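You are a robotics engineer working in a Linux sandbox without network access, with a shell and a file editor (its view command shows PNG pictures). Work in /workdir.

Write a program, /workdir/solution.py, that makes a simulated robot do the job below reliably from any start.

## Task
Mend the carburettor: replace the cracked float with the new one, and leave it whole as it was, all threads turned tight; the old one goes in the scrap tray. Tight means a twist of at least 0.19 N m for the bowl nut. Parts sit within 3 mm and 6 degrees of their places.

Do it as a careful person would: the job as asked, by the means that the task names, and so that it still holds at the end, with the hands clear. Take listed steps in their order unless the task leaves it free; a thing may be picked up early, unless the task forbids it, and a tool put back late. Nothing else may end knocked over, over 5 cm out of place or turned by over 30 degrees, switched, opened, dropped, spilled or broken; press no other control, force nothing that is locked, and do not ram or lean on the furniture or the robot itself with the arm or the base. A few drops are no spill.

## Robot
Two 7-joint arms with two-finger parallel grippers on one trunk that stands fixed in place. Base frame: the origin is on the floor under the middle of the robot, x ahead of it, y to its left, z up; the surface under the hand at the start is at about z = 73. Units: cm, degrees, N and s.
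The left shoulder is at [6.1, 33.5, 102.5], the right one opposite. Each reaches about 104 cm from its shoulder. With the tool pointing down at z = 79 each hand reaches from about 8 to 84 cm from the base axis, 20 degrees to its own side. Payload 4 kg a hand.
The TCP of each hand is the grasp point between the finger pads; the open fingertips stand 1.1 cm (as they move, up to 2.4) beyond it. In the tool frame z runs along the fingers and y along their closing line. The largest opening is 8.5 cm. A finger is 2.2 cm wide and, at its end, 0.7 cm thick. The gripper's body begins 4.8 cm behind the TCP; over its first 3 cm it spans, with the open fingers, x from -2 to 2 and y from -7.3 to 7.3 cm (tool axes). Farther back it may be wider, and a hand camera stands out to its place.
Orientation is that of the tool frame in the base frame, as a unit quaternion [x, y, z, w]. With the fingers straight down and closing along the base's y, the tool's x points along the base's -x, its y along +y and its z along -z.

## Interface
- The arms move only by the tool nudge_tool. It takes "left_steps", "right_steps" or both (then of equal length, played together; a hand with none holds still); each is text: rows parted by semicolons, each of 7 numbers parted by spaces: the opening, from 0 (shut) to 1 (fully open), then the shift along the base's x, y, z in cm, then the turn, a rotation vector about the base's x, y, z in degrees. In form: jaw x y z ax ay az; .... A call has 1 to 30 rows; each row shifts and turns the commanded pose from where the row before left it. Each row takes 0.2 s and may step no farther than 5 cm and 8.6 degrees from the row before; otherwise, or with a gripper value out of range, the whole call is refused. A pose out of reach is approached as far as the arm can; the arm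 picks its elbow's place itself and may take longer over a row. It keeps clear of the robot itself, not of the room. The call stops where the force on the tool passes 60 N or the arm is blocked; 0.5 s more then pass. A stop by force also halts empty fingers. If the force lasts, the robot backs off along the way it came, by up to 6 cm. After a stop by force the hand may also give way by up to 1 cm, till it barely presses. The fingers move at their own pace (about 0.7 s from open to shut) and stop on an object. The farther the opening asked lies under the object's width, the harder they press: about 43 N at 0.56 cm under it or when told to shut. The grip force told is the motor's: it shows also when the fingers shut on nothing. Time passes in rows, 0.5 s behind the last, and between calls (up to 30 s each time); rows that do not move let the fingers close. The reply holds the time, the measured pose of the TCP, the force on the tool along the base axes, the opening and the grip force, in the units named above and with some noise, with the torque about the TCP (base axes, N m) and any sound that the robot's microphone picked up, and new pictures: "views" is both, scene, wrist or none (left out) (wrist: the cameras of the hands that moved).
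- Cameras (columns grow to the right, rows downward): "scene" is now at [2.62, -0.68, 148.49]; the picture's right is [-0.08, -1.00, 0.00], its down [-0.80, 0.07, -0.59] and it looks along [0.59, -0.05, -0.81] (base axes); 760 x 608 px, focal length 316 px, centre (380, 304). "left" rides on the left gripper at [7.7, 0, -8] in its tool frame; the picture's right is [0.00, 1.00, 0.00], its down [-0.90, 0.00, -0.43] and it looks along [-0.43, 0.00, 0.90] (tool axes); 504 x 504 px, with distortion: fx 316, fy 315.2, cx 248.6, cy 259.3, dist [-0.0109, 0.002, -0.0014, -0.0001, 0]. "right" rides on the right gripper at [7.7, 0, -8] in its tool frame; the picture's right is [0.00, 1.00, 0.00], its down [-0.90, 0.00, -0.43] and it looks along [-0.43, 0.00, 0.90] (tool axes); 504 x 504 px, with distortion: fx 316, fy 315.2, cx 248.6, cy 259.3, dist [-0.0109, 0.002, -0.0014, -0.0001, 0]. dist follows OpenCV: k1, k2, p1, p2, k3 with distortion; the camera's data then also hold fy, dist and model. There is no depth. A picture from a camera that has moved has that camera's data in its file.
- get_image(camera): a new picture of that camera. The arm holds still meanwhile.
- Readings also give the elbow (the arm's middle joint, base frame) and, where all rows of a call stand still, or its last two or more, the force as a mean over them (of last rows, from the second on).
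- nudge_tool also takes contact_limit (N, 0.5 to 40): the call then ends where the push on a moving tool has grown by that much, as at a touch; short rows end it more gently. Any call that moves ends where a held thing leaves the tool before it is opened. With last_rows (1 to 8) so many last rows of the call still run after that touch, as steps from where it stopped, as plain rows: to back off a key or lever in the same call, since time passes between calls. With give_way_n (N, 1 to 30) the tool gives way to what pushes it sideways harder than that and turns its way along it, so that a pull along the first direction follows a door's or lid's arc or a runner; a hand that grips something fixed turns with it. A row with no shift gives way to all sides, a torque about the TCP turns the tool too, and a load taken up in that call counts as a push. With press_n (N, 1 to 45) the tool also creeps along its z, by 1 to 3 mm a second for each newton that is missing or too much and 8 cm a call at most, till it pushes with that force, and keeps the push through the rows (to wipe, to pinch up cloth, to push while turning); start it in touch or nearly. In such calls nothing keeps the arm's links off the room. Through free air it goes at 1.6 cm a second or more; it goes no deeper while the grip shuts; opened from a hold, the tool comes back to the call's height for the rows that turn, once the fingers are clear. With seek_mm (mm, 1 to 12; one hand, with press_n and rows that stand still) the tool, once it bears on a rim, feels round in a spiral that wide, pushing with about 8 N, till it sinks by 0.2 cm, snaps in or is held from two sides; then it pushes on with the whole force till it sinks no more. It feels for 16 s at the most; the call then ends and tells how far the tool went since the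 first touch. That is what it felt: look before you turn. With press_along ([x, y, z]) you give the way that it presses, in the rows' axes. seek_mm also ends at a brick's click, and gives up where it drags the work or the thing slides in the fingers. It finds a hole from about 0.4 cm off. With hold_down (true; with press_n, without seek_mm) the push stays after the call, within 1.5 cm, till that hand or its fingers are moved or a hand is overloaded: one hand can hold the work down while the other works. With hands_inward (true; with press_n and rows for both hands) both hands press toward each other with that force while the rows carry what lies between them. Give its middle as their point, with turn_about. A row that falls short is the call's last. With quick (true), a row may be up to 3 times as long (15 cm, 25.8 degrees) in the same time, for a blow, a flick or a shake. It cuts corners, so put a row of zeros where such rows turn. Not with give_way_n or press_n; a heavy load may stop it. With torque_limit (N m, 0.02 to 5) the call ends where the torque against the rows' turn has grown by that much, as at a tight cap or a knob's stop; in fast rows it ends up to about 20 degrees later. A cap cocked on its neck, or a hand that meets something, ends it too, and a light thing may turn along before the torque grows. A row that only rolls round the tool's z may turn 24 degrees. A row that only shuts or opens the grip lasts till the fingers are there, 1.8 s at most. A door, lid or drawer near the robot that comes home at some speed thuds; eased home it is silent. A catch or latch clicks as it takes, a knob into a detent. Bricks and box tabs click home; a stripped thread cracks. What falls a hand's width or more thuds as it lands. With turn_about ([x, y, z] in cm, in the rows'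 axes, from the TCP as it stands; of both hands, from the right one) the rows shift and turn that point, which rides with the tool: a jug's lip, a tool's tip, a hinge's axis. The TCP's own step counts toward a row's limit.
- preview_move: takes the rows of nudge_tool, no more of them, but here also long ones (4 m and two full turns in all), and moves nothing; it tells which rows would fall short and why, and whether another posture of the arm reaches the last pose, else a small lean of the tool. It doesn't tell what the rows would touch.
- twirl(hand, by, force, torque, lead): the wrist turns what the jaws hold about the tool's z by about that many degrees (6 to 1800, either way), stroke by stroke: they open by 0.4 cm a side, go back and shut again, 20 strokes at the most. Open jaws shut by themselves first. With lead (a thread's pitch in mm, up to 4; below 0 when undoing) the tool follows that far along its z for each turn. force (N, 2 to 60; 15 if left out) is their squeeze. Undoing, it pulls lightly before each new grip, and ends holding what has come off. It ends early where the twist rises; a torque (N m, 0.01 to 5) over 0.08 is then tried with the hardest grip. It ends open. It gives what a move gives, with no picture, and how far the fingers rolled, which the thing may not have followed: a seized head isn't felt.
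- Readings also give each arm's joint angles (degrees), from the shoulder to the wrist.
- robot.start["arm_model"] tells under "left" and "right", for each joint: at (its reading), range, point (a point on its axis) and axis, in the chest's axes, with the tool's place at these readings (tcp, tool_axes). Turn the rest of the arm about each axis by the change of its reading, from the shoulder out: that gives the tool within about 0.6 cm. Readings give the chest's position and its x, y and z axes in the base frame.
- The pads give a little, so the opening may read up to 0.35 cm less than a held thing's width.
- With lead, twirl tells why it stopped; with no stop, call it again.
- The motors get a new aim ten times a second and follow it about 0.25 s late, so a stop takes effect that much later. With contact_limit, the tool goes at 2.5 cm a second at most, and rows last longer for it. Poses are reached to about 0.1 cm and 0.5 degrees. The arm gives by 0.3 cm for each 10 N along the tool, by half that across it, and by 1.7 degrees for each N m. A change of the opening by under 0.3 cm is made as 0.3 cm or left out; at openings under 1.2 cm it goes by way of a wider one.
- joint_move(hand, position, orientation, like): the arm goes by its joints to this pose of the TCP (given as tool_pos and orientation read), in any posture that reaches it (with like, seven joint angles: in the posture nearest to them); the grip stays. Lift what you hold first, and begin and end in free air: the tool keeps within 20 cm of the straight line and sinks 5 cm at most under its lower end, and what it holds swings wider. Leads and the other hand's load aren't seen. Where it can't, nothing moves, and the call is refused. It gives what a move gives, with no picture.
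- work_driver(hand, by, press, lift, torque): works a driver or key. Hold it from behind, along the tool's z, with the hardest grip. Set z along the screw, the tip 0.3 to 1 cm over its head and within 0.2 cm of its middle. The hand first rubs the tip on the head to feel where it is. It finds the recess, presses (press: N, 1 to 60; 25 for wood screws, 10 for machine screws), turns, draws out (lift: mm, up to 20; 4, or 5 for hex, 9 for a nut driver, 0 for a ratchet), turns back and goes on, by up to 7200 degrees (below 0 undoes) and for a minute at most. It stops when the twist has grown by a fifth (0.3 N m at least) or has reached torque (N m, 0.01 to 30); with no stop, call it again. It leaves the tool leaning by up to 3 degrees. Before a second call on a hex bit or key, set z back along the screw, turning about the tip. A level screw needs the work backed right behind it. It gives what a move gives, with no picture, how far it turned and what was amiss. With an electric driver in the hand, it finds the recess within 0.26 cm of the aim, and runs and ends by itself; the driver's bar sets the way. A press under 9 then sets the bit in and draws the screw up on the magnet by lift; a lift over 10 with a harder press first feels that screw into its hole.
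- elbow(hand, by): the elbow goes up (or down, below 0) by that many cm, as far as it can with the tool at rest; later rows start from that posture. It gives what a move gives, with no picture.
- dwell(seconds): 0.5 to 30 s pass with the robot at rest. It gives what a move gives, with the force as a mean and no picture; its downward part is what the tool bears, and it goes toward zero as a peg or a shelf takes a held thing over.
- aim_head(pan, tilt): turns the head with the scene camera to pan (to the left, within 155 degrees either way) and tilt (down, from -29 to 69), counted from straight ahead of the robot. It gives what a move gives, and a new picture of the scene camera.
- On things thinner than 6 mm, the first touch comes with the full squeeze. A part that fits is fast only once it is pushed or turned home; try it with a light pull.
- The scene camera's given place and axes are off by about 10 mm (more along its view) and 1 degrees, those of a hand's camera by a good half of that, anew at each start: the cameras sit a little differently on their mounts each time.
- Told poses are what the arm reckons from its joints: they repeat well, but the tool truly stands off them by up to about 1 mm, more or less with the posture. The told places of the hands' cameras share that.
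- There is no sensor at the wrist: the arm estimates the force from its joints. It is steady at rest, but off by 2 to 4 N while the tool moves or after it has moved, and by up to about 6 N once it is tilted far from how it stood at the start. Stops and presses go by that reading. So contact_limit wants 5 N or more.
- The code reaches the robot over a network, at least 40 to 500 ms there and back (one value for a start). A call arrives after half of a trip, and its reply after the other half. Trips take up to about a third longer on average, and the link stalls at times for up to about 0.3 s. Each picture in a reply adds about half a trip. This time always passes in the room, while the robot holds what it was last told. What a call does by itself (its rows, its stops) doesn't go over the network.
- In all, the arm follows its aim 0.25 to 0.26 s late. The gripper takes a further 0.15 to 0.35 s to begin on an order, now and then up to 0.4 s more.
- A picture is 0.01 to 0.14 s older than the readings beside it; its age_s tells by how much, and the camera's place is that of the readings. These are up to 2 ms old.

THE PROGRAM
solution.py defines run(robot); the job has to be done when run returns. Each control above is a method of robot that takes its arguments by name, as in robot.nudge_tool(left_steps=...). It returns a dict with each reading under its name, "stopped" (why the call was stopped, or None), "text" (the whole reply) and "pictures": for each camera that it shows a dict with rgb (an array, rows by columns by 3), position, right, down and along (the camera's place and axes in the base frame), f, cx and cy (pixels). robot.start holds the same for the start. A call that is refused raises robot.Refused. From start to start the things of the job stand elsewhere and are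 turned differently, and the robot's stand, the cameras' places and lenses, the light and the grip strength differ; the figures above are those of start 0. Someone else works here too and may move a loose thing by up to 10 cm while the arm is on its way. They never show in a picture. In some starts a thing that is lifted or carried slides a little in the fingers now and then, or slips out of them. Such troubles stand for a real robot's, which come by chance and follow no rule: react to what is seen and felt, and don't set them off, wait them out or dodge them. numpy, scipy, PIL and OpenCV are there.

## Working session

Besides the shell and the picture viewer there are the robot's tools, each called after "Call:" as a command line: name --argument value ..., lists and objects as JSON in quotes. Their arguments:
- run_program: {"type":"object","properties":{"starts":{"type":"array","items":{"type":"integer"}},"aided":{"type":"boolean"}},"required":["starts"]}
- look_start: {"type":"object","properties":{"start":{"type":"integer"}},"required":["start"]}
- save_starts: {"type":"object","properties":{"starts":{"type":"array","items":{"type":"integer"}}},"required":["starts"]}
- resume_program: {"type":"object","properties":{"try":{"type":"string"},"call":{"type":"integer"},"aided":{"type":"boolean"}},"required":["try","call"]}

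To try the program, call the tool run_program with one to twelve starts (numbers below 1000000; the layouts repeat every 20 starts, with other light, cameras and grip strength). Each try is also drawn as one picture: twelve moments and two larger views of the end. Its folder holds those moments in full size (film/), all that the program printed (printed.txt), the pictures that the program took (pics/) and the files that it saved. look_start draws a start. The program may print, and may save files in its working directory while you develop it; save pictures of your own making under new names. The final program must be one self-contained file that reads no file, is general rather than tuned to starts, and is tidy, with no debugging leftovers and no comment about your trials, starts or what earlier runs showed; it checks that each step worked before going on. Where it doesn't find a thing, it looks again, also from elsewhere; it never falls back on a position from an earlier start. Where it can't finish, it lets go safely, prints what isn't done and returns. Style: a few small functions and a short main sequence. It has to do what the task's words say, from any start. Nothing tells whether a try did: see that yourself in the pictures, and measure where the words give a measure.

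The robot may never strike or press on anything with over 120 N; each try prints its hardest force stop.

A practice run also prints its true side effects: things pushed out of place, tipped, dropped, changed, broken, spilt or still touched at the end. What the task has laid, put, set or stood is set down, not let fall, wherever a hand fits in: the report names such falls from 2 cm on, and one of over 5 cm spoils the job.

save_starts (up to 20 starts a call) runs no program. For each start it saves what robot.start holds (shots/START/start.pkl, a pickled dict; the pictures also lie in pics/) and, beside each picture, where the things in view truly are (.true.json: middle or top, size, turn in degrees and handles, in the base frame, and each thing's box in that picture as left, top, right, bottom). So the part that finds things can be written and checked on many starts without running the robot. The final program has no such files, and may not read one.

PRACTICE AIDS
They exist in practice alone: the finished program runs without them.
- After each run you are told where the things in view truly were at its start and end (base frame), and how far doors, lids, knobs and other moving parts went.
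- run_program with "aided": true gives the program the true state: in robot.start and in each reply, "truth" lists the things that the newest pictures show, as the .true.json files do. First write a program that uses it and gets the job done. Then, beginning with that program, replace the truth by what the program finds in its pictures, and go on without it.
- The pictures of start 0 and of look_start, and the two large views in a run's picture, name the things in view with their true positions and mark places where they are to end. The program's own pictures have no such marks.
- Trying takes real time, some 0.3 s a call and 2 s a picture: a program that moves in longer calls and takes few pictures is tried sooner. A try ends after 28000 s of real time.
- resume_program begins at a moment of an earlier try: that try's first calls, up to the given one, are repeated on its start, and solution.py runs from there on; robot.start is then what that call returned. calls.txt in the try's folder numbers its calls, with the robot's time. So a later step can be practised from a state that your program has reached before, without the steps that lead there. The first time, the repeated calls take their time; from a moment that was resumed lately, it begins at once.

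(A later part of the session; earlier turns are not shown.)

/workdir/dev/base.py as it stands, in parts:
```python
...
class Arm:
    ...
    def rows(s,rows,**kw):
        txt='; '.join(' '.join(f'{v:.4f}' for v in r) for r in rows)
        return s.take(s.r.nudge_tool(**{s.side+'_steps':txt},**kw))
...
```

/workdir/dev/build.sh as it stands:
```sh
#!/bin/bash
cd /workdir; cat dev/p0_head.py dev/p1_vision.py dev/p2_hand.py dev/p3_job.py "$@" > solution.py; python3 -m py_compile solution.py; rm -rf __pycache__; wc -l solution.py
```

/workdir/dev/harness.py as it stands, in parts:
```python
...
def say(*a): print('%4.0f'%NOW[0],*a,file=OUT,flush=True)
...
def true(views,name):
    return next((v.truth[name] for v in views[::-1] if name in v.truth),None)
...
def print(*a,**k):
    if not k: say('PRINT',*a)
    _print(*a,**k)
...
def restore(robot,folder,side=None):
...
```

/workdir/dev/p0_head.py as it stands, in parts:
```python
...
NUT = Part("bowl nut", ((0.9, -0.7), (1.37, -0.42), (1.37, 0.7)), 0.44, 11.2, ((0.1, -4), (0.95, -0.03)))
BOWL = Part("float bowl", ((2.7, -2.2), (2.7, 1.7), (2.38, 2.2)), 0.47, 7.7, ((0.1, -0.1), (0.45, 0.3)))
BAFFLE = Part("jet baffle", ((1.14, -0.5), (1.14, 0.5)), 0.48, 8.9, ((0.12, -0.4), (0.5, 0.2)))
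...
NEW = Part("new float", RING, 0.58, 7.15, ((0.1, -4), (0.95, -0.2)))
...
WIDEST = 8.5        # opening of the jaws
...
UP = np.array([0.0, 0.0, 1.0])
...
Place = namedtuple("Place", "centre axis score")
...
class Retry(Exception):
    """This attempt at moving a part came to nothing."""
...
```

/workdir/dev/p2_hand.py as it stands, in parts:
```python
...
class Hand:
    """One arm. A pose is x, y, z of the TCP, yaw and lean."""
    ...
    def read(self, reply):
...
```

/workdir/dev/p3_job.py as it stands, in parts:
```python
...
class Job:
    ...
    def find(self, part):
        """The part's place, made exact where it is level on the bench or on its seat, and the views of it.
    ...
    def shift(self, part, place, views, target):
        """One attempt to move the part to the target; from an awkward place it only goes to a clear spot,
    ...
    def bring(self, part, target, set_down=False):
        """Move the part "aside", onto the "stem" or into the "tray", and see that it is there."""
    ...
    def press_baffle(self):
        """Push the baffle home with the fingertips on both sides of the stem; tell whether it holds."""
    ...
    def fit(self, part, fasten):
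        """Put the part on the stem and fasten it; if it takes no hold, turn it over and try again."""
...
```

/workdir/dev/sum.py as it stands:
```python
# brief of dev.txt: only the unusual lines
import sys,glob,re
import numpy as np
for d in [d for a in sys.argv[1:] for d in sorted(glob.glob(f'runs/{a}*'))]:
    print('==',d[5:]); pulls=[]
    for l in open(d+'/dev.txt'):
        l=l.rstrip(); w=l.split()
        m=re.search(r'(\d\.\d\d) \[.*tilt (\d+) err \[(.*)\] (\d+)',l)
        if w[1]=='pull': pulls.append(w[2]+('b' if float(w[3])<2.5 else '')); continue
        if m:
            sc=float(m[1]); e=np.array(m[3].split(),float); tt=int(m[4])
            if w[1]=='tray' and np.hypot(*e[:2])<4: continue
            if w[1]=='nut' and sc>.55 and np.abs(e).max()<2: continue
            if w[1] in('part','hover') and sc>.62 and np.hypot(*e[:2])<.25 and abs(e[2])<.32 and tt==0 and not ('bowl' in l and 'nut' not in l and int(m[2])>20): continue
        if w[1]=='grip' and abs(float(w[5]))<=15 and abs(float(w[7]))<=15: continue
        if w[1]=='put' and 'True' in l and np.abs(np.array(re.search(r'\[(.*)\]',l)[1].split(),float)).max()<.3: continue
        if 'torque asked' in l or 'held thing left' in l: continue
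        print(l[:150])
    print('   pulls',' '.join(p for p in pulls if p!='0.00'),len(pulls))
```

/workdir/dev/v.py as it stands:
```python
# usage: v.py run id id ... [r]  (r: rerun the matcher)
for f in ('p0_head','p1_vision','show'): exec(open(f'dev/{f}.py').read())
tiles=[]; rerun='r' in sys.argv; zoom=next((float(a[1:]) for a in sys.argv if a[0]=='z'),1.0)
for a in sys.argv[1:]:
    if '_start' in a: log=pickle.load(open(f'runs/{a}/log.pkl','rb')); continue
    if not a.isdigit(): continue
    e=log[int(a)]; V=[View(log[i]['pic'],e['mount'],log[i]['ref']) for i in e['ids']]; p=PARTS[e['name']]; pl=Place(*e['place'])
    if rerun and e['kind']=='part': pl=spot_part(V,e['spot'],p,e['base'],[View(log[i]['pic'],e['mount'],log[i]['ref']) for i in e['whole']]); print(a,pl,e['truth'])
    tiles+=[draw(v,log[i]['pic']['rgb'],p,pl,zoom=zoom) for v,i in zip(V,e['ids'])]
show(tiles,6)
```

```bash
cd /workdir; grep -n "new float\|cracked" runs/028_start7/dev.txt | cut -c1-110 | tail -12; awk '$2>=505 && $2<=512' runs/028_start7/calls.txt; grep "put" runs/028_start7/dev.txt | head -4; python3 - <<'E'
import pickle
log=pickle.load(open('runs/028_start7/log.pkl','rb'))
T={}
for e in log[:80]:
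    if e['kind']=='view': T.update(e['truth'])
print({k:T[k]['centre'] for k in ('bowl nut','float bowl','jet baffle','new float')})
E
```

```text
31: 426 part 56 cracked float 0.75 [59.19 -4.98 80.19] tilt 2 err [-0.01  0.02  0.09] 0
35: 458 hover 66 cracked float 0.77 [59.21 -5.01 80.16] tilt 0 err [ 0.01 -0.01  0.06] 0
36: 476 put cracked float True miss [ 0.04 -0.07  0.06] lean 0
37: 494 part 70 cracked float 0.69 [ 64.7  -14.96  74.52] tilt 16 err [ 0.1  -0.16  0.12] 0
39: 520 part 78 new float 0.35 [ 46.75 -10.69  74.17] tilt 108 err [ 3.85 -5.89  0.17] 0
40: 534 part 82 new float 0.94 [42.84 -4.73 74.21] tilt 1 err [-0.06  0.07  0.21] 0
42: 545 hover 84 new float 0.96 [42.85 -4.78 74.06] tilt 0 err [-0.05  0.02  0.06] 0
43: 568 put new float True miss [0.12 0.07 0.08] lean -0
44: 585 part 88 new float 0.89 [59.19 -4.93 80.24] tilt 2 err [-0.01 -0.03  0.14] 0
65:1064 part 122 cracked float 0.69 [ 64.69 -14.91  74.56] tilt 15 err [ 0.09 -0.11  0.16] 0
245 505.2 s nudge_tool
246 505.4 s get_image
247 509.3 s nudge_tool
248 509.5 s get_image
249 511.0 s nudge_tool
250 511.2 s get_image
 294 put bowl nut True miss [ 0.03  0.09 -0.1 ] lean -0
 351 put float bowl True miss [-0.05  0.02  0.06] lean -0
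 408 put jet baffle True miss [-0.    0.09 -0.03] lean 0
 476 put cracked float True miss [ 0.04 -0.07  0.06] lean 0
{'bowl nut': [47.5, -10.9, 73.7], 'float bowl': [47.8, 1.7, 75.2], 'jet baffle': [40.8, -12.6, 73.5], 'new float': [42.9, -4.8, 74.0]}
```

```bash
cd /workdir && cat > dev/x.py <<'E'
def invert(job,part):
    # turn a part over on the bench by lying about its axis
    for step in range(5):
        job.facing[part]=job.facing[part]
        place,views=Job.find(job,part); t=true(views,part.name)
        if t and t['tilt']>170: job.facing[part]=UP; return
        if step==0: axis=-place.axis
        else: axis=place.axis*np.sign(place.axis@want)
        job.shift(part,Place(place.centre,axis,1),views,'aside'); want=job.facing[part]
def main(robot):
    hand,job=restore(robot,'028_start7')
    for p,c in ((NUT,[47.5,-10.9,73.7]),(BOWL,[47.8,1.7,75.2]),(BAFFLE,[40.8,-12.6,73.5]),(NEW,[42.9,-4.8,74])): job.seen[p]=np.array(c)
    try:
        invert(job,NEW); say('NEW inverted')
        job.bring(NEW,'stem')
        say('latched',job.bring(BAFFLE,'stem'),job.press_baffle())
        invert(job,BOWL); say('BOWL inverted')
        job.bring(BOWL,'stem')
        invert(job,NUT); say('NUT inverted')
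        job.fit(NUT,job.tighten_nut)
    except Trouble as e: print(e)
E
dev/build.sh dev/harness.py dev/x.py
```

```text
840 solution.py
```

Call:
resume_program --try "028_start7" --call 246 --aided true

```text
start 7: the program ran to its end; ended at 2006 s after 586 calls; force stops 0; side effects: none; picture: runs/030_start7/film.png
truly, at the start (base frame, cm): new float middle [42.9, -4.8, 74.0], turned -89.0 degrees; float bowl middle [59.2, -5.0, 80.7], turned -90.0 degrees; bowl nut middle [59.2, -5.0, 83.6], turned -90.0 degrees; scrap tray top [64.5, -14.8, 73.4], turned -150.0 degrees; flange nut middle [57.9, 21.0, 74.8], turned -90.0 degrees; stem seal middle [57.9, 25.5, 74.8], turned -90.0 degrees; outer valve spring middle [63.6, 25.0, 75.9], turned -90.0 degrees; spring seat middle [57.9, 30.3, 75.2], turned -90.0 degrees; inner valve spring middle [63.6, 30.3, 75.9], turned -90.0 degrees; rocker carrier middle [69.5, 23.2, 75.1], turned -90.0 degrees; variator boss middle [56.7, -26.0, 74.9], turned -90.0 degrees; spring retainer middle [69.7, 30.7, 74.8], turned -90.0 degrees; plate slide middle [62.2, -25.8, 73.8], turned -90.0 degrees; lapped cylinder head middle [64.0, 41.6, 80.6], turned -90.0 degrees
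truly, at the end (base frame, cm): 
float bowl: it is no longer there
float bowl: it is no longer there
float bowl: it is no longer there
float bowl: it is no longer there
float bowl: it is no longer there
bowl nut: it takes no hold this way up
```

```bash
cd /workdir && cat runs/030_start7/dev.txt | cut -c1-120
```

```text
 519 part 9 new float 0.95 [42.86 -4.74 74.24] tilt 179 err [-0.04  0.06  0.24] 0
 519 grip twist 190 lean 35 up -145 [0.57 0.   1.55]
 540 hover 14 new float 0.94 [42.83 -4.81 74.06] tilt 180 err [-0.07 -0.01  0.06] 0
 559 put new float True miss [-0.04 -0.02  0.86] lean -55
 578 part 18 new float 0.94 [39.14  2.46 75.16] tilt 89 err [-0.06 -0.04  0.16] 90
 578 grip twist 140 lean 35 up -56 [0.57 0.   1.55]
 598 hover 23 new float 0.91 [39.18  2.56 75.16] tilt 91 err [-0.02  0.06  0.16] 90
 617 put new float True miss [-0.02  0.12  0.74] lean -55
 635 part 27 new float 0.95 [43.99 -4.06 74.22] tilt 2 unseen
 635 grip twist 170 lean 0 up 0 [0.   0.   1.55]
 654 hover 32 new float 0.93 [44.06 -4.01 74.06] tilt 0 unseen
 672 put new float True miss [-0.08  0.03 -0.01] lean 0
 689 part 36 new float 0.95 [39.47  2.5  74.21] tilt 2 err [-0.03  0.    0.21] 180
 689 NEW inverted
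 701 part 40 new float 0.95 [39.44  2.51 74.21] tilt 4 err [-0.06  0.01  0.21] 180
 701 grip twist 170 lean 0 up 0 [0.   0.   1.55]
 712 hover 42 new float 0.93 [39.52  2.56 74.06] tilt 0 err [0.02 0.06 0.06] 180
 733 put new float True miss [ 0.02 -0.02  0.02] lean -0
 751 part 46 new float 0.90 [59.09 -5.01 80.34] tilt 5 unseen
 764 part 50 jet baffle 0.86 [ 40.77 -12.53  73.7 ] tilt 9 unseen
 764 grip twist 180 lean 0 up 0 [0.   0.   1.99]
 776 hover 52 jet baffle 0.88 [ 40.76 -12.6   73.51] tilt 0 unseen
 793 put jet baffle True miss [-0.02 -0.05  0.13] lean 0
 811 part 56 jet baffle 0.75 [59.21 -4.93 82.14] tilt 179 unseen
 834    stop nudge_tool stopped in row 2 (right hand): the held thing left the tool; the commanded pose is now the measu
 841    pull 0.00 2.28 [59.18 -5.01 83.93]
 842 latched None True
 858 part 60 float bowl 0.81 [47.75  1.77 75.28] tilt 1 unseen
 858 grip twist 130 lean 35 up -145 [0.57 0.   1.32]
 882 hover 65 float bowl 0.35 [47.64  2.12 75.21] tilt 180 unseen
 882 PRINT float bowl: it is no longer there
 900 part 69 float bowl 0.83 [47.75  1.74 75.27] tilt 1 unseen
 900 grip twist 120 lean 35 up -145 [0.57 0.   1.32]
 922 hover 74 float bowl 0.32 [47.58  2.09 75.21] tilt 180 unseen
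 922 PRINT float bowl: it is no longer there
 940 part 78 float bowl 0.83 [47.75  1.75 75.27] tilt 1 unseen
 940 grip twist 120 lean 35 up -145 [0.57 0.   1.32]
 963 hover 83 float bowl 0.31 [47.6   2.08 75.21] tilt 180 unseen
 963 PRINT float bowl: it is no longer there
 980 part 87 float bowl 0.82 [47.74  1.74 75.27] tilt 0 unseen
 980 grip twist 90 lean 30 up -150 [0.5  0.   1.32]
1000 hover 92 float bowl 0.34 [47.44  1.99 75.21] tilt 180 unseen
1000 PRINT float bowl: it is no longer there
1017 part 96 float bowl 0.81 [47.75  1.74 75.26] tilt 1 unseen
1017 grip twist 80 lean 35 up -145 [0.57 0.   1.32]
1038 hover 101 float bowl 0.38 [47.78  1.72 75.21] tilt 180 unseen
1038 PRINT float bowl: it is no longer there
1042 BOWL inverted
1055 part 105 float bowl 0.81 [47.76  1.74 75.24] tilt 0 unseen
1055 grip twist 270 lean 0 up 0 [0.   0.   1.32]
1066 hover 107 float bowl 0.81 [47.72  1.75 75.21] tilt 0 unseen
1089 put float bowl True miss [-0.   -0.05 -0.05] lean -0
1106 part 111 float bowl 0.71 [59.11 -5.02 80.77] tilt 1 unseen
1123 part 115 bowl nut 0.85 [ 47.5  -10.85  73.79] tilt 2 unseen
1123 grip twist 120 lean 35 up -145 [0.57 0.   2.03]
1146 hover 120 bowl nut 0.79 [ 47.51 -11.52  73.71] tilt 180 unseen
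1166 put bowl nut True miss [0.04 0.05 0.86] lean -55
1184 part 124 bowl nut 0.92 [46.07 -3.4  74.57] tilt 91 unseen
1184 grip twist 140 lean 35 up -54 [0.57 0.   1.67]
1207 hover 129 bowl nut 0.87 [46.04 -3.42 74.57] tilt 89 unseen
1226 put bowl nut True miss [-0.03 -0.    1.03] lean -54
1244 part 133 bowl nut 0.85 [ 47.31 -10.29  73.74] tilt 178 unseen
1244 grip twist 170 lean 0 up 0 [0.   0.   1.79]
1267 hover 138 bowl nut 0.93 [ 47.4  -10.22  73.71] tilt 0 unseen
1285 put bowl nut True miss [ 0.05 -0.02  0.02] lean -0
1303 part 142 bowl nut 0.87 [46.18 -2.43 73.77] tilt 178 unseen
1303 grip twist 180 lean 0 up 0 [0.   0.   1.79]
1328 hover 147 bowl nut 0.93 [46.26 -2.38 73.71] tilt 0 unseen
1345 put bowl nut True miss [-0.04  0.03 -0.03] lean 0
1364 part 151 bowl nut 0.85 [ 46.85 -10.    73.76] tilt 176 unseen
1364 grip twist 170 lean 0 up 0 [0.   0.   1.79]
1388 hover 156 bowl nut 0.92 [46.94 -9.93 73.71] tilt 0 unseen
1405 put bowl nut True miss [-0.04  0.05  0.05] lean -0
1408 NUT inverted
1424 part 160 bowl nut 0.86 [45.82 -3.21 73.75] tilt 179 unseen
1424 grip twist 180 lean 0 up 0 [0.   0.   1.79]
1437 hover 162 bowl nut 0.93 [45.9  -3.15 73.71] tilt 0 unseen
1451 put bowl nut True miss [ 0.11  0.02 -0.35] lean -0
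1469 part 166 bowl nut 0.89 [59.16 -5.04 83.58] tilt 175 unseen
1558    pull 0.31 2.69 [59.32 -4.9  85.5 ]
1559 PRINT bowl nut: it takes no hold this way up
1574 part 170 bowl nut 0.89 [59.17 -4.95 83.61] tilt 176 unseen
1574 grip twist 250 lean 35 up -143 [0.57 0.   1.93]
1601 hover 175 bowl nut 0.93 [59.19 -4.95 83.61] tilt 176 unseen
1620 put bowl nut True miss [-0.07  0.01  0.91] lean -55
1638 part 179 bowl nut 0.92 [45.37 -4.64 74.44] tilt 88 unseen
1638 grip twist 140 lean 35 up -53 [0.57 0.   1.67]
1661 hover 184 bowl nut 0.89 [45.39 -4.54 74.44] tilt 88 unseen
1681 put bowl nut True miss [-0.04 -0.05  1.06] lean -53
1698 part 188 bowl nut 0.85 [ 47.29 -11.2   73.79] tilt 3 unseen
1698 grip twist 170 lean 0 up 0 [0.   0.   1.79]
1713 hover 190 bowl nut 0.93 [ 47.27 -11.19  73.71] tilt 0 unseen
1744 put bowl nut True miss [-0.04 -0.07 -0.14] lean -2
1762 part 194 bowl nut 0.91 [59.17 -4.97 84.24] tilt 2 unseen
1851    pull 0.00 2.71 [59.23 -4.97 85.58]
1931    pull 0.00 2.71 [59.14 -5.02 85.6 ]
1966    stop twirl the twist at the wrist rose to the torque asked for
1982    stop twirl the twist at the wrist rose to the torque asked for
2006 nut top 84.30
```

```bash
cd /workdir && cat > dev/drop.py <<'E'

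# dev: let go of things in mid carry
import random as _r
DROP=[None,0]; _take=Job.take; _play=Hand.play
def take(s,part,place,grip):
    DROP[0]=None; _take(s,part,place,grip)
    if _r.random()<PDROP and DROP[1]<MAXDROP: DROP[0]=NOW[0]+_r.uniform(.5,7)
def play(h,rows,**o):
    if h.held_width and DROP[0] is not None and not o:
        i=max(int((DROP[0]-NOW[0])/.22),0)
        if i<len(rows) or NOW[0]+.22*len(rows)+.6>DROP[0]:
            i=min(i,len(rows)-1); rows=list(rows[:i+3])[:28]; w=(h.width+1)/WIDEST; DROP[0]=None; DROP[1]+=1
            text="; ".join(" ".join(f"{v:.4f}" for v in (0 if k<i else min(w,1),*row)) for k,row in enumerate(rows))
            h.held_width=0; h.read(h.robot.nudge_tool(**{h.side+'_steps':text})); h.opening=w*WIDEST; _play(h,np.zeros((2,6)))
            raise Retry('DROP at %s'%h.tcp)
    _play(h,rows,**o)
Job.take=take; Hand.play=play
PDROP=.55; MAXDROP=9
E
dev/build.sh dev/harness.py dev/drop.py
```

```text
837 solution.py
```

Call:
run_program --starts '[8,9,10,11]' --aided true

```text
start 8: the program ran to its end; ended at 1861 s after 712 calls; force stops 0; side effects: none; picture: runs/031_start8/film.png
truly, at the start (base frame, cm): new float middle [54.3, -6.7, 74.0], turned 131.0 degrees; float bowl middle [54.2, 5.0, 80.7], turned -90.0 degrees; bowl nut middle [54.2, 5.0, 83.6], turned -90.0 degrees; scrap tray top [66.2, 17.0, 73.4], turned -90.0 degrees; variator boss middle [51.7, -16.0, 74.9], turned -90.0 degrees; flange nut middle [52.9, 31.0, 74.8], turned -90.0 degrees; plate slide middle [57.2, -15.9, 73.8], turned -90.0 degrees; stem seal middle [52.9, 35.5, 74.8], turned -90.0 degrees; outer valve spring middle [58.6, 35.0, 75.9], turned -90.0 degrees; plate slide middle [61.7, -15.9, 73.8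], turned -90.0 degrees; spring seat middle [52.9, 40.3, 75.2], turned -90.0 degrees; plate slide middle [66.2, -15.9, 73.8], turned -90.0 degrees; inner valve spring middle [58.6, 40.3, 75.9], turned -90.0 degrees; rocker carrier middle [64.5, 33.2, 75.1], turned -90.0 degrees; scrap tray middle [66.2, 17.0, 74.2], turned -90.0 degrees; spring retainer middle [64.7, 40.7, 74.8], turned -90.0 degrees
truly, at the end (base frame, cm): float bowl middle [54.2, 4.9, 80.7], turned -59.0 degrees; bowl nut middle [54.2, 5.0, 83.6], turned -171.0 degrees; cracked float middle [66.3, 17.0, 74.4], turned -124.0 degrees; scrap tray top [66.2, 17.0, 73.4], turned -90.0 degrees; roller weight middle [51.7, -44.5, 74.7], turned -90.0 degrees; roller weight middle [51.7, -49.0, 74.7], turned -90.0 degrees; roller weight middle [51.7, -40.0, 74.7], turned -90.0 degrees; spring seat middle [52.9, 40.3, 75.2], turned -90.0 degrees; roller holder middle [54.2, -44.5, 73.5], turned -90.0 degrees; roller weight middle [56.7, -44.5, 74.7], turned -90.0 degrees; roller weight middle [56.7, -49.0, 74.7], turned -90.0 degrees; lapped cylinder head middle [59.1, 51.6, 80.6], turned -90.0 degrees; flange nut middle [52.9, 31.0, 74.8], turned -90.0 degrees; roller weight middle [56.7, -40.0, 74.7], turned -90.0 degrees; inner valve spring middle [58.6, 40.3, 75.9], turned -90.0 degrees; spring seat middle [52.9, 62.7, 75.2], turned -90.0 degrees
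bowl nut: DROP at [41.22  4.21 87.3 ]
jet baffle: it slipped out of the fingers
bowl nut: it takes no hold this way up
bowl nut: DROP at [41.13  7.04 79.24]
bowl nut: DROP at [41.51  2.54 87.31]
bowl nut: DROP at [49.08  3.77 87.29]
bowl nut: it slipped out of the fingers
bowl nut: DROP at [54.32  4.79 87.2 ]
bowl nut: it takes no hold this way up
The carburettor is mended.

start 9: the program ran to its end; ended at 1075 s after 456 calls; force stops 0; side effects: none; picture: runs/031_start9/film.png
truly, at the start (base frame, cm): new float middle [69.2, -6.8, 74.0], turned 25.0 degrees; float bowl middle [59.2, -5.0, 80.7], turned -90.0 degrees; bowl nut middle [59.2, -5.0, 83.6], turned -90.0 degrees; scrap tray top [71.2, 7.0, 73.4], turned -90.0 degrees; variator boss middle [56.7, -26.0, 74.9], turned -90.0 degrees; flange nut middle [57.9, 21.0, 74.8], turned -90.0 degrees; stem seal middle [57.9, 25.5, 74.8], turned -90.0 degrees; spring seat middle [57.9, 30.3, 75.2], turned -90.0 degrees; plate slide middle [62.2, -25.8, 73.8], turned -90.0 degrees; outer valve spring middle [63.6, 25.0, 75.9], turned -90.0 degrees; inner valve spring middle [63.6, 30.3, 75.9], turned -90.0 degrees; plate slide middle [66.7, -25.8, 73.8], turned -90.0 degrees; rocker carrier middle [69.5, 23.2, 75.1], turned -90.0 degrees; lapped cylinder head middle [64.0, 41.6, 80.6], turned -90.0 degrees; plate slide middle [71.2, -25.8, 73.8], turned -90.0 degrees
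truly, at the end (base frame, cm): 
float bowl: DROP at [51.9  -1.44 88.31]
float bowl: DROP at [38.63  3.91 88.32]
float bowl: it slipped out of the fingers
float bowl: DROP at [ 48.28 -12.9   88.27]
float bowl: it is no longer there
float bowl: it is no longer there
float bowl: it is no longer there
float bowl: it is no longer there
float bowl: it is no longer there
float bowl: it is no longer there
float bowl: it is no longer there
float bowl: it is no longer there
float bowl: it is no longer there
float bowl: it is no longer there
Not done: the float bowl could not be brought to its place.

start 10: the program ran to its end; ended at 851 s after 428 calls; force stops 0; side effects: none; picture: runs/031_start10/film.png
truly, at the start (base frame, cm): new float middle [78.0, 2.6, 74.0], turned 159.0 degrees; float bowl middle [64.2, 5.0, 80.7], turned -90.0 degrees; bowl nut middle [64.2, 5.0, 83.6], turned -90.0 degrees; scrap tray top [76.2, 17.0, 73.4], turned -90.0 degrees; flange nut middle [62.9, 31.0, 74.8], turned -90.0 degrees; stem seal middle [62.9, 35.5, 74.8], turned -90.0 degrees; spring seat middle [62.9, 40.3, 75.2], turned -90.0 degrees; outer valve spring middle [68.6, 35.0, 75.9], turned -90.0 degrees; inner valve spring middle [68.6, 40.3, 75.9], turned -90.0 degrees; rocker carrier middle [74.5, 33.2, 75.1], turned -90.0 degrees; variator boss middle [61.7, -16.0, 74.9], turned -90.0 degrees; scrap tray middle [76.2, 17.0, 74.2], turned -90.0 degrees; spring retainer middle [74.7, 40.7, 74.8], turned -90.0 degrees; lapped cylinder head middle [69.1, 51.6, 80.6], turned -90.0 degrees; plate slide middle [67.2, -15.9, 73.8], turned -90.0 degrees
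truly, at the end (base frame, cm): new float middle [78.0, 2.6, 74.0], turned 159.0 degrees; float bowl middle [51.4, 8.8, 75.7], turned -179.0 degrees; jet baffle middle [64.2, 5.0, 81.9], turned -90.0 degrees; bowl nut middle [51.3, 3.4, 73.7], turned -120.0 degrees; cracked float middle [64.2, 5.0, 80.1], turned -90.0 degrees; scrap tray top [76.2, 17.0, 73.4], turned -90.0 degrees; roller weight middle [61.7, -44.5, 74.7], turned -90.0 degrees; roller weight middle [61.7, -49.0, 74.7], turned -90.0 degrees; roller weight middle [61.7, -40.0, 74.7], turned -90.0 degrees
float bowl: DROP at [52.21 10.2  88.3 ]
float bowl: DROP at [52.53  9.41 89.78]
float bowl: it is no longer there
float bowl: it is no longer there
float bowl: it is no longer there
float bowl: it is no longer there
float bowl: it is no longer there
float bowl: it is no longer there
float bowl: it is no longer there
float bowl: it is no longer there
float bowl: it is no longer there
float bowl: it is no longer there
float bowl: it is no longer there
float bowl: it is no longer there
Not done: the float bowl could not be brought to its place.

start 11: the program ran to its end; ended at 1391 s after 641 calls; force stops 0; side effects: none; picture: runs/031_start11/film.png
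truly, at the start (base frame, cm): new float middle [60.9, 17.8, 74.0], turned 13.0 degrees; float bowl middle [64.2, 5.0, 80.7], turned -90.0 degrees; bowl nut middle [64.2, 5.0, 83.6], turned -90.0 degrees; scrap tray top [76.2, 17.0, 73.4], turned -90.0 degrees; variator boss middle [61.7, -16.0, 74.9], turned -90.0 degrees; flange nut middle [62.9, 31.0, 74.8], turned -90.0 degrees; stem seal middle [62.9, 35.5, 74.8], turned -90.0 degrees; spring seat middle [62.9, 40.3, 75.2], turned -90.0 degrees; outer valve spring middle [68.6, 35.0, 75.9], turned -90.0 degrees; plate slide middle [67.2, -15.8, 73.8], turned -90.0 degrees; inner valve spring middle [68.6, 40.3, 75.9], turned -90.0 degrees; plate slide middle [71.7, -15.8, 73.8], turned -90.0 degrees; rocker carrier middle [74.5, 33.2, 75.1], turned -90.0 degrees; roller weight middle [61.7, -40.0, 74.7], turned -90.0 degrees; lapped cylinder head middle [69.0, 51.6, 80.6], turned -90.0 degrees; spring retainer middle [74.7, 40.7, 74.8], turned -90.0 degrees
truly, at the end (base frame, cm): new float middle [60.9, 17.8, 74.0], turned 13.0 degrees; float bowl middle [52.5, -1.5, 75.2], turned -70.0 degrees; jet baffle middle [47.1, 10.9, 73.5], turned 167.0 degrees; bowl nut middle [51.1, 5.4, 73.7], turned 99.0 degrees; cracked float middle [77.1, 17.8, 75.4], turned 119.0 degrees; scrap tray top [76.2, 17.0, 73.4], turned -90.0 degrees; roller weight middle [61.7, -44.5, 74.7], turned -90.0 degrees; roller weight middle [61.7, -49.0, 74.7], turned -90.0 degrees; roller weight middle [61.7, -40.0, 74.7], turned -90.0 degrees
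bowl nut: DROP at [56.36  4.12 87.29]
jet baffle: it slipped out of the fingers
jet baffle: DROP at [53.68 12.91 87.36]
jet baffle: DROP at [47.83 11.59 80.48]
jet baffle: DROP at [47.76 11.65 87.25]
jet baffle: DROP at [53.38 14.23 88.1 ]
cracked float: DROP at [76.02 17.03 81.04]
cracked float: it is no longer there
cracked float: it is no longer there
cracked float: it is no longer there
cracked float: it is no longer there
cracked float: it is no longer there
cracked float: it is no longer there
cracked float: it is no longer there
cracked float: it is no longer there
cracked float: it is no longer there
cracked float: it is no longer there
cracked float: it is no longer there
cracked float: it is no longer there
cracked float: it is no longer there
Not done: the cracked float could not be brought to its place.
```

```bash
cd /workdir; python3 dev/sum.py 031 | cut -c1-125
```

```text
== 031_start10
  64 nut top 84.27
  64 measure left [64.1   5.11 72.97] [-0.63 -0.07 -0.06] [-0.11 -0.02  0.92]
 322 PRINT float bowl: DROP at [52.21 10.2  88.3 ]
 338 part 35 float bowl 0.56 [56.76  3.36 75.35] tilt 180 err [-0.14  0.16  0.15] 180
 353 part 39 float bowl 0.61 [56.8   3.3  75.34] tilt 179 err [-0.1   0.1   0.14] 180
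 353 grip twist 70 lean 35 up -145 [0.57 0.   1.32]
 378 hover 44 float bowl 0.23 [56.95  3.41 75.17] tilt 180 err [ 0.05  0.21 -0.03] 180
 392 PRINT float bowl: DROP at [52.53  9.41 89.78]
 406 part 48 float bowl 0.70 [51.32  8.89 75.73] tilt 88 err [-0.08  0.09  0.03] 90
 406 grip twist 120 lean 25 up -63 [0.42 0.   1.32]
 426 hover 53 float bowl 0.42 [51.27  8.76 75.73] tilt 88 err [-0.13 -0.04  0.03] 90
 426 PRINT float bowl: it is no longer there
 443 part 57 float bowl 0.65 [51.35  8.87 75.77] tilt 89 err [-0.05  0.07  0.07] 90
 443 grip twist 120 lean 25 up -64 [0.42 0.   1.32]
 464 hover 62 float bowl 0.43 [51.28  8.7  75.77] tilt 89 err [-0.12 -0.1   0.07] 90
 464 PRINT float bowl: it is no longer there
 480 part 66 float bowl 0.66 [51.33  8.86 75.76] tilt 90 err [-0.07  0.06  0.06] 90
 480 grip twist 120 lean 20 up -70 [0.34 0.   1.32]
 502 hover 71 float bowl 0.52 [51.31  8.79 75.76] tilt 90 err [-0.09 -0.01  0.06] 90
 502 PRINT float bowl: it is no longer there
 518 part 75 float bowl 0.65 [51.27  8.89 75.67] tilt 89 err [-0.13  0.09 -0.03] 90
 518 grip twist 120 lean 35 up -54 [0.57 0.   1.32]
 540 hover 80 float bowl 0.48 [51.29  8.85 75.67] tilt 89 err [-0.11  0.05 -0.03] 90
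 540 PRINT float bowl: it is no longer there
 556 part 84 float bowl 0.64 [51.3   8.87 75.76] tilt 91 err [-0.1   0.07  0.06] 90
 556 grip twist 120 lean 30 up -61 [0.5  0.   1.32]
 577 hover 89 float bowl 0.34 [51.25  8.74 75.76] tilt 91 err [-0.15 -0.06  0.06] 90
 577 PRINT float bowl: it is no longer there
 594 part 93 float bowl 0.66 [51.29  8.89 75.7 ] tilt 89 err [-0.11  0.09 -0.  ] 90
 594 grip twist 120 lean 25 up -64 [0.42 0.   1.32]
 616 hover 98 float bowl 0.45 [51.26  8.76 75.7 ] tilt 89 err [-0.14 -0.04 -0.  ] 90
 616 PRINT float bowl: it is no longer there
 632 part 102 float bowl 0.67 [51.33  8.9  75.68] tilt 89 err [-0.07  0.1  -0.02] 90
 632 grip twist 120 lean 20 up -69 [0.34 0.   1.32]
 654 hover 107 float bowl 0.47 [51.27  8.82 75.68] tilt 89 err [-0.13  0.02 -0.02] 90
 654 PRINT float bowl: it is no longer there
 670 part 111 float bowl 0.66 [51.32  8.87 75.75] tilt 90 err [-0.08  0.07  0.05] 90
 670 grip twist 120 lean 25 up -65 [0.42 0.   1.32]
 691 hover 116 float bowl 0.40 [51.28  8.72 75.75] tilt 90 err [-0.12 -0.08  0.05] 90
 691 PRINT float bowl: it is no longer there
 708 part 120 float bowl 0.66 [51.32  8.85 75.72] tilt 88 err [-0.08  0.05  0.02] 90
 708 grip twist 120 lean 20 up -68 [0.34 0.   1.32]
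 729 hover 125 float bowl 0.50 [51.28  8.77 75.72] tilt 88 err [-0.12 -0.03  0.02] 90
 729 PRINT float bowl: it is no longer there
 746 part 129 float bowl 0.65 [51.33  8.88 75.74] tilt 90 err [-0.07  0.08  0.04] 90
 746 grip twist 110 lean 35 up -55 [0.57 0.   1.32]
 766 hover 134 float bowl 0.47 [51.23  8.83 75.74] tilt 90 err [-0.17  0.03  0.04] 90
 766 PRINT float bowl: it is no longer there
 782 part 138 float bowl 0.65 [51.27  8.87 75.71] tilt 89 err [-0.13  0.07  0.01] 90
 782 grip twist 120 lean 35 up -54 [0.57 0.   1.32]
 804 hover 143 float bowl 0.44 [51.22  8.81 75.71] tilt 89 err [-0.18  0.01  0.01] 90
 804 PRINT float bowl: it is no longer there
 820 part 147 float bowl 0.65 [51.25  8.86 75.71] tilt 89 err [-0.15  0.06  0.01] 90
 820 grip twist 130 lean 30 up -59 [0.5  0.   1.32]
 841 hover 152 float bowl 0.40 [51.36  8.77 75.71] tilt 89 err [-0.04 -0.03  0.01] 90
 841 PRINT float bowl: it is no longer there
 844 PRINT Not done: the float bowl could not be brought to its place.
   pulls 0.19 0.24 10
== 031_start11
  70 nut top 84.27
  70 measure left [64.22  5.1  72.97] [-0.13 -0.22  0.28] [-0.29 -0.01  0.03]
 285 PRINT bowl nut: DROP at [56.36  4.12 87.29]
 304 part 26 bowl nut 0.94 [58.69  4.15 73.79] tilt 178 unseen
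 327 hover 31 bowl nut 0.91 [58.52  4.12 73.67] tilt 0 unseen
 460 PRINT jet baffle: it slipped out of the fingers
 516 PRINT jet baffle: DROP at [53.68 12.91 87.36]
 533 part 62 jet baffle 0.89 [52.94 13.01 73.68] tilt 12 err [0.04 0.11 0.18] 180
 557 hover 67 jet baffle 0.90 [52.9  12.96 73.47] tilt 0 err [-0.    0.06 -0.03] 180
 571 PRINT jet baffle: DROP at [47.83 11.59 80.48]
 590 part 71 jet baffle 0.88 [47.7  11.77 73.55] tilt 1 err [-0.    0.07  0.05] 180
 616 hover 76 jet baffle 0.91 [47.73 11.77 73.47] tilt 0 err [ 0.03  0.07 -0.03] 180
 627 PRINT jet baffle: DROP at [47.76 11.65 87.25]
 643 part 80 jet baffle 0.86 [51.33  9.68 73.61] tilt 6 unseen
 665 hover 85 jet baffle 0.91 [51.34  9.66 73.47] tilt 0 unseen
 679 PRINT jet baffle: DROP at [53.38 14.23 88.1 ]
 811 PRINT cracked float: DROP at [76.02 17.03 81.04]
 826 part 112 cracked float 0.65 [77.07 17.85 75.13] tilt 90 err [-0.03  0.05 -0.27] 90
 826 grip twist 40 lean 25 up -65 [0.42 0.   1.55]
 854 hover 117 cracked float 0.43 [77.47 18.07 75.13] tilt 90 err [ 0.37  0.27 -0.27] 90
 854 PRINT cracked float: it is no longer there
 870 part 121 cracked float 0.66 [77.03 17.85 75.18] tilt 92 err [-0.07  0.05 -0.22] 90
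 870 grip twist 40 lean 15 up -73 [0.26 0.   1.55]
 895 hover 126 cracked float 0.39 [77.3  17.95 75.18] tilt 88 err [ 0.2   0.15 -0.22] 90
 895 PRINT cracked float: it is no longer there
 912 part 130 cracked float 0.66 [77.01 17.84 75.18] tilt 94 err [-0.09  0.04 -0.22] 90
 912 grip twist 40 lean 25 up -61 [0.42 0.   1.55]
 938 hover 135 cracked float 0.40 [77.39 18.06 75.18] tilt 86 err [ 0.29  0.26 -0.22] 90
 938 PRINT cracked float: it is no longer there
 956 part 139 cracked float 0.66 [77.03 17.89 75.16] tilt 91 err [-0.07  0.09 -0.24] 90
 956 grip twist 50 lean 25 up -64 [0.42 0.   1.55]
 981 hover 144 cracked float 0.33 [77.64 18.32 75.16] tilt 89 err [ 0.54  0.52 -0.24] 90
 981 PRINT cracked float: it is no longer there
 998 part 148 cracked float 0.67 [77.01 17.92 75.01] tilt 90 err [-0.09  0.12 -0.39] 90
 998 grip twist 50 lean 15 up -75 [0.26 0.   1.55]
1023 hover 153 cracked float 0.48 [77.39 18.17 75.01] tilt 90 err [ 0.29  0.37 -0.39] 90
1023 PRINT cracked float: it is no longer there
1041 part 157 cracked float 0.66 [76.99 17.9  75.13] tilt 88 err [-0.11  0.1  -0.27] 90
1041 grip twist 40 lean 15 up -73 [0.26 0.   1.55]
1067 hover 162 cracked float 0.34 [77.28 17.9  75.13] tilt 88 err [ 0.18  0.1  -0.27] 90
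1067 PRINT cracked float: it is no longer there
1084 part 166 cracked float 0.65 [77.   17.88 75.15] tilt 88 err [-0.1   0.08 -0.25] 90
1084 grip twist 220 lean -50 up 38 [-0.77 -0.    1.55]
1113 hover 171 cracked float 0.52 [77.11 17.89 75.15] tilt 88 err [ 0.01  0.09 -0.25] 90
1113 PRINT cracked float: it is no longer there
1131 part 175 cracked float 0.66 [77.   17.96 75.1 ] tilt 89 err [-0.1   0.16 -0.3 ] 90
1131 grip twist 40 lean 20 up -69 [0.34 0.   1.55]
1161 hover 180 cracked float 0.38 [77.44 18.09 75.1 ] tilt 89 err [ 0.34  0.29 -0.3 ] 90
1161 PRINT cracked float: it is no longer there
1178 part 184 cracked float 0.66 [76.99 17.91 75.13] tilt 91 err [-0.11  0.11 -0.27] 90
1178 grip twist 40 lean 30 up -59 [0.5  0.   1.55]
1204 hover 189 cracked float 0.41 [77.61 18.14 75.13] tilt 89 err [ 0.51  0.34 -0.27] 90
1204 PRINT cracked float: it is no longer there
1221 part 193 cracked float 0.66 [77.01 17.94 75.1 ] tilt 90 err [-0.09  0.14 -0.3 ] 90
1221 grip twist 40 lean 15 up -75 [0.26 0.   1.55]
1246 hover 198 cracked float 0.35 [77.28 17.94 75.1 ] tilt 90 err [ 0.18  0.14 -0.3 ] 90
1246 PRINT cracked float: it is no longer there
1263 part 202 cracked float 0.66 [77.   17.88 75.13] tilt 92 err [-0.1   0.08 -0.27] 90
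1263 grip twist 40 lean 15 up -73 [0.26 0.   1.55]
1290 hover 207 cracked float 0.36 [77.18 17.89 75.13] tilt 88 err [ 0.08  0.09 -0.27] 90
1290 PRINT cracked float: it is no longer there
1307 part 211 cracked float 0.65 [76.99 17.9  75.12] tilt 89 err [-0.11  0.1  -0.28] 90
1307 grip twist 40 lean 25 up -64 [0.42 0.   1.55]
1333 hover 216 cracked float 0.43 [77.49 18.06 75.12] tilt 89 err [ 0.39  0.26 -0.28] 90
1333 PRINT cracked float: it is no longer there
1351 part 220 cracked float 0.66 [77.   17.91 75.07] tilt 89 err [-0.1   0.11 -0.33] 90
1351 grip twist 230 lean -55 up 34 [-0.82 -0.    1.55]
1379 hover 225 cracked float 0.44 [77.27 18.05 75.07] tilt 89 err [ 0.17  0.25 -0.33] 90
1379 PRINT cracked float: it is no longer there
1383 PRINT Not done: the cracked float could not be brought to its place.
   pulls 0.28 0.33 10
== 031_start8
  62 nut top 84.27
  62 measure left [54.25  4.82 72.97] [0.67 0.03 0.05] [ 0.49 -0.52 -1.27]
 272 PRINT bowl nut: DROP at [41.22  4.21 87.3 ]
 290 part 23 bowl nut 0.95 [42.89 -0.42 73.66] tilt 5 unseen
 316 hover 28 bowl nut 0.91 [42.98 -0.49 73.67] tilt 0 unseen
 352 part 32 float bowl 0.76 [54.21  4.81 80.74] tilt 1 unseen
 375 hover 37 float bowl 0.75 [54.2   4.82 80.67] tilt 0 unseen
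 412 part 41 jet baffle 0.72 [54.21  4.83 81.89] tilt 174 unseen
 434 hover 46 jet baffle 0.72 [54.2   4.8  81.87] tilt 0 unseen
 443 PRINT jet baffle: it slipped out of the fingers
 461 part 50 jet baffle 0.72 [54.27  4.85 81.99] tilt 4 unseen
 482 hover 55 jet baffle 0.85 [54.25  4.92 81.87] tilt 0 unseen
 516 part 59 cracked float 0.78 [54.23  4.83 80.23] tilt 1 unseen
 533 tray 63 scrap tray 0.21 [65.67 13.83 73.37] tilt 0 unseen
 544 tray 67 scrap tray 0.52 [66.25 15.16 73.37] tilt 0 unseen
 554 tray 71 scrap tray 0.98 [66.25 16.74 73.37] tilt 0 unseen
 562 hover 73 cracked float 0.79 [54.21  4.8  80.12] tilt 0 unseen
 598 part 77 cracked float 0.70 [66.45 16.95 74.6 ] tilt 17 unseen
 615 tray 81 scrap tray 0.97 [66.25 16.74 73.37] tilt 0 unseen
 626 part 85 new float 0.96 [54.23 -6.85 74.13] tilt 2 unseen
 640 part 89 new float 0.95 [54.29 -6.85 74.18] tilt 180 unseen
 655 hover 91 new float 0.96 [54.32 -6.89 74.02] tilt 0 unseen
 700 part 95 new float 0.90 [54.26  4.73 80.38] tilt 4 unseen
 714 part 99 jet baffle 0.83 [44.02 13.06 73.59] tilt 171 unseen
 726 hover 101 jet baffle 0.90 [43.96 13.02 73.47] tilt 0 unseen
 765 part 105 jet baffle 0.74 [54.24  4.83 82.1 ] tilt 3 unseen
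 812 part 109 float bowl 0.83 [42.38 -1.25 75.23] tilt 1 unseen
 826 hover 111 float bowl 0.85 [42.35 -1.3  75.17] tilt 0 unseen
 867 part 115 float bowl 0.76 [54.17  4.78 80.71] tilt 1 unseen
 884 part 119 bowl nut 0.93 [41.13  6.44 73.66] tilt 4 unseen
 898 hover 121 bowl nut 0.93 [41.26  6.38 73.67] tilt 0 unseen
 913 put bowl nut True miss [-0.03  0.02 -0.54] lean 0
 931 part 125 bowl nut 0.91 [54.19  4.76 83.58] tilt 177 unseen
1022 PRINT bowl nut: it takes no hold this way up
1037 part 129 bowl nut 0.91 [54.24  4.75 83.57] tilt 176 unseen
1037 grip twist 40 lean 35 up -142 [0.57 0.   1.93]
1059 hover 134 bowl nut 0.93 [54.16  4.72 83.57] tilt 176 unseen
1074 PRINT bowl nut: DROP at [41.13  7.04 79.24]
1091 part 138 bowl nut 0.94 [41.37  2.54 73.68] tilt 4 err [ 0.07 -0.16 -0.02] 180
1103 hover 140 bowl nut 0.90 [41.48  2.51 73.67] tilt 0 err [ 0.18 -0.19 -0.03] 180
1114 PRINT bowl nut: DROP at [41.51  2.54 87.31]
1130 part 144 bowl nut 0.92 [41.16  2.47 73.71] tilt 4 unseen
1145 hover 146 bowl nut 0.92 [41.29  2.43 73.67] tilt 0 unseen
1157 PRINT bowl nut: DROP at [49.08  3.77 87.29]
1174 part 150 bowl nut 0.94 [46.2   3.51 73.71] tilt 1 err [-0.   -0.09  0.01] 180
1184 hover 152 bowl nut 0.92 [46.17  3.47 73.67] tilt 0 err [-0.03 -0.13 -0.03] 180
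1194 PRINT bowl nut: it slipped out of the fingers
1209 part 156 bowl nut 0.94 [46.45  1.7  73.68] tilt 2 err [-0.05 -0.2  -0.02] 180
1222 hover 158 bowl nut 0.93 [46.58  1.66 73.67] tilt 0 err [ 0.08 -0.24 -0.03] 180
1234 PRINT bowl nut: DROP at [54.32  4.79 87.2 ]
1252 part 162 bowl nut 0.91 [54.3   4.79 83.55] tilt 177 unseen
1265 hover 164 bowl nut 0.84 [54.35  4.72 83.55] tilt 0 unseen
1281    stop nudge_tool stopped in row 2 (left hand): it sank and bears again, or is held from two sides; the commanded pose 
1281 put bowl nut True miss [ 0.15  0.03 -0.64] lean -0
1299 part 168 bowl nut 0.91 [54.22  4.88 83.57] tilt 175 unseen
1390 PRINT bowl nut: it takes no hold this way up
1406 part 172 bowl nut 0.91 [54.21  4.75 83.54] tilt 175 err [ 0.01 -0.15 -0.06] 180
1406 grip twist 40 lean 35 up -141 [0.57 0.   1.9 ]
1425 hover 177 bowl nut 0.94 [54.24  4.76 83.54] tilt 175 err [ 0.04 -0.14 -0.06] 180
1444 put bowl nut True miss [0.03 0.04 0.96] lean -55
1462 part 181 bowl nut 0.93 [41.25  4.57 74.49] tilt 90 err [ 0.05 -0.13  0.09] 90
1462 grip twist 130 lean 35 up -55 [0.57 0.   1.67]
1485 hover 186 bowl nut 0.91 [41.27  4.39 74.49] tilt 90 err [ 0.07 -0.31  0.09] 90
1506 put bowl nut True miss [-0.01 -0.05  1.11] lean -55
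1823 nut top 84.27
1856 PRINT The carburettor is mended.
   pulls 0.16 0.21 0.01b 0.36 0.20 15
== 031_start9
 102 nut top 84.24
 102 measure right [59.11 -5.02 72.94] [-0.49  0.28 -0.31] [-0.15  0.31 -0.27]
 395 PRINT float bowl: DROP at [51.9  -1.44 88.31]
 415 part 41 float bowl 0.56 [38.66  3.88 75.15] tilt 2 err [-0.04 -0.02 -0.05] 0
 474 PRINT float bowl: DROP at [38.63  3.91 88.32]
 491 part 54 float bowl 0.73 [36.23  7.11 75.77] tilt 90 err [-0.07  0.01  0.07] 90
 491 grip twist 100 lean 5 up -85 [0.09 0.   1.32]
 521 hover 59 float bowl 0.69 [36.15  7.15 75.77] tilt 90 err [-0.15  0.05  0.07] 90
 536 PRINT float bowl: it slipped out of the fingers
 597 PRINT float bowl: DROP at [ 48.28 -12.9   88.27]
 616 part 72 float bowl 0.57 [ 55.77 -19.49  75.3 ] tilt 179 unseen
 634 part 76 float bowl 0.74 [ 55.78 -19.49  75.31] tilt 180 unseen
 634 grip twist 70 lean 30 up -150 [0.5  0.   1.32]
 660 hover 81 float bowl 0.33 [ 55.88 -19.69  75.14] tilt 180 unseen
 660 PRINT float bowl: it is no longer there
 679 part 85 float bowl 0.73 [ 55.81 -19.51  75.29] tilt 179 unseen
 679 grip twist 80 lean 35 up -145 [0.57 0.   1.32]
 705 hover 90 float bowl 0.29 [ 55.98 -19.88  75.14] tilt 180 unseen
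 705 PRINT float bowl: it is no longer there
 724 part 94 float bowl 0.73 [ 55.78 -19.51  75.35] tilt 179 unseen
 724 grip twist 60 lean 35 up -145 [0.57 0.   1.32]
 749 hover 99 float bowl 0.23 [ 55.94 -19.73  75.14] tilt 180 unseen
 749 PRINT float bowl: it is no longer there
 767 part 103 float bowl 0.71 [ 55.81 -19.49  75.3 ] tilt 180 unseen
 767 grip twist 70 lean 30 up -150 [0.5  0.   1.32]
 792 hover 108 float bowl 0.35 [ 55.83 -19.62  75.14] tilt 180 unseen
 792 PRINT float bowl: it is no longer there
 812 part 112 float bowl 0.73 [ 55.79 -19.47  75.27] tilt 179 unseen
 812 grip twist 50 lean 35 up -145 [0.57 0.   1.32]
 837 hover 117 float bowl 0.23 [ 56.11 -19.73  75.14] tilt 180 unseen
 837 PRINT float bowl: it is no longer there
 856 part 121 float bowl 0.71 [ 55.8  -19.49  75.33] tilt 180 unseen
 856 grip twist 40 lean 35 up -145 [0.57 0.   1.32]
 881 hover 126 float bowl 0.22 [ 56.04 -19.61  75.14] tilt 180 unseen
 881 PRINT float bowl: it is no longer there
 900 part 130 float bowl 0.71 [ 55.79 -19.49  75.36] tilt 179 unseen
 900 grip twist 50 lean 35 up -145 [0.57 0.   1.32]
 924 hover 135 float bowl 0.23 [ 55.92 -19.61  75.14] tilt 180 unseen
 924 PRINT float bowl: it is no longer there
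 944 part 139 float bowl 0.72 [ 55.8  -19.49  75.34] tilt 180 unseen
 944 grip twist 150 lean 25 up -155 [0.42 0.   1.32]
 970 hover 144 float bowl 0.53 [ 55.76 -19.56  75.14] tilt 180 unseen
 970 PRINT float bowl: it is no longer there
 991 part 148 float bowl 0.76 [ 55.8  -19.48  75.29] tilt 179 unseen
 991 grip twist 80 lean 25 up -155 [0.42 0.   1.32]
1017 hover 153 float bowl 0.35 [ 55.86 -19.62  75.14] tilt 180 unseen
1017 PRINT float bowl: it is no longer there
1036 part 157 float bowl 0.73 [ 55.79 -19.49  75.3 ] tilt 180 unseen
1036 grip twist 150 lean 20 up -160 [0.34 0.   1.32]
1063 hover 162 float bowl 0.53 [ 55.76 -19.54  75.14] tilt 180 unseen
1063 PRINT float bowl: it is no longer there
1067 PRINT Not done: the float bowl could not be brought to its place.
   pulls 0.01 0.23 0.27 10
```

```bash
cd /workdir && python3 dev/v.py 031_start10 39 44 48 53 031_start11 112 117 031_start9 76 81 030_start7 18 23 14 42 028_start7 84
```

```text
(no output)
```

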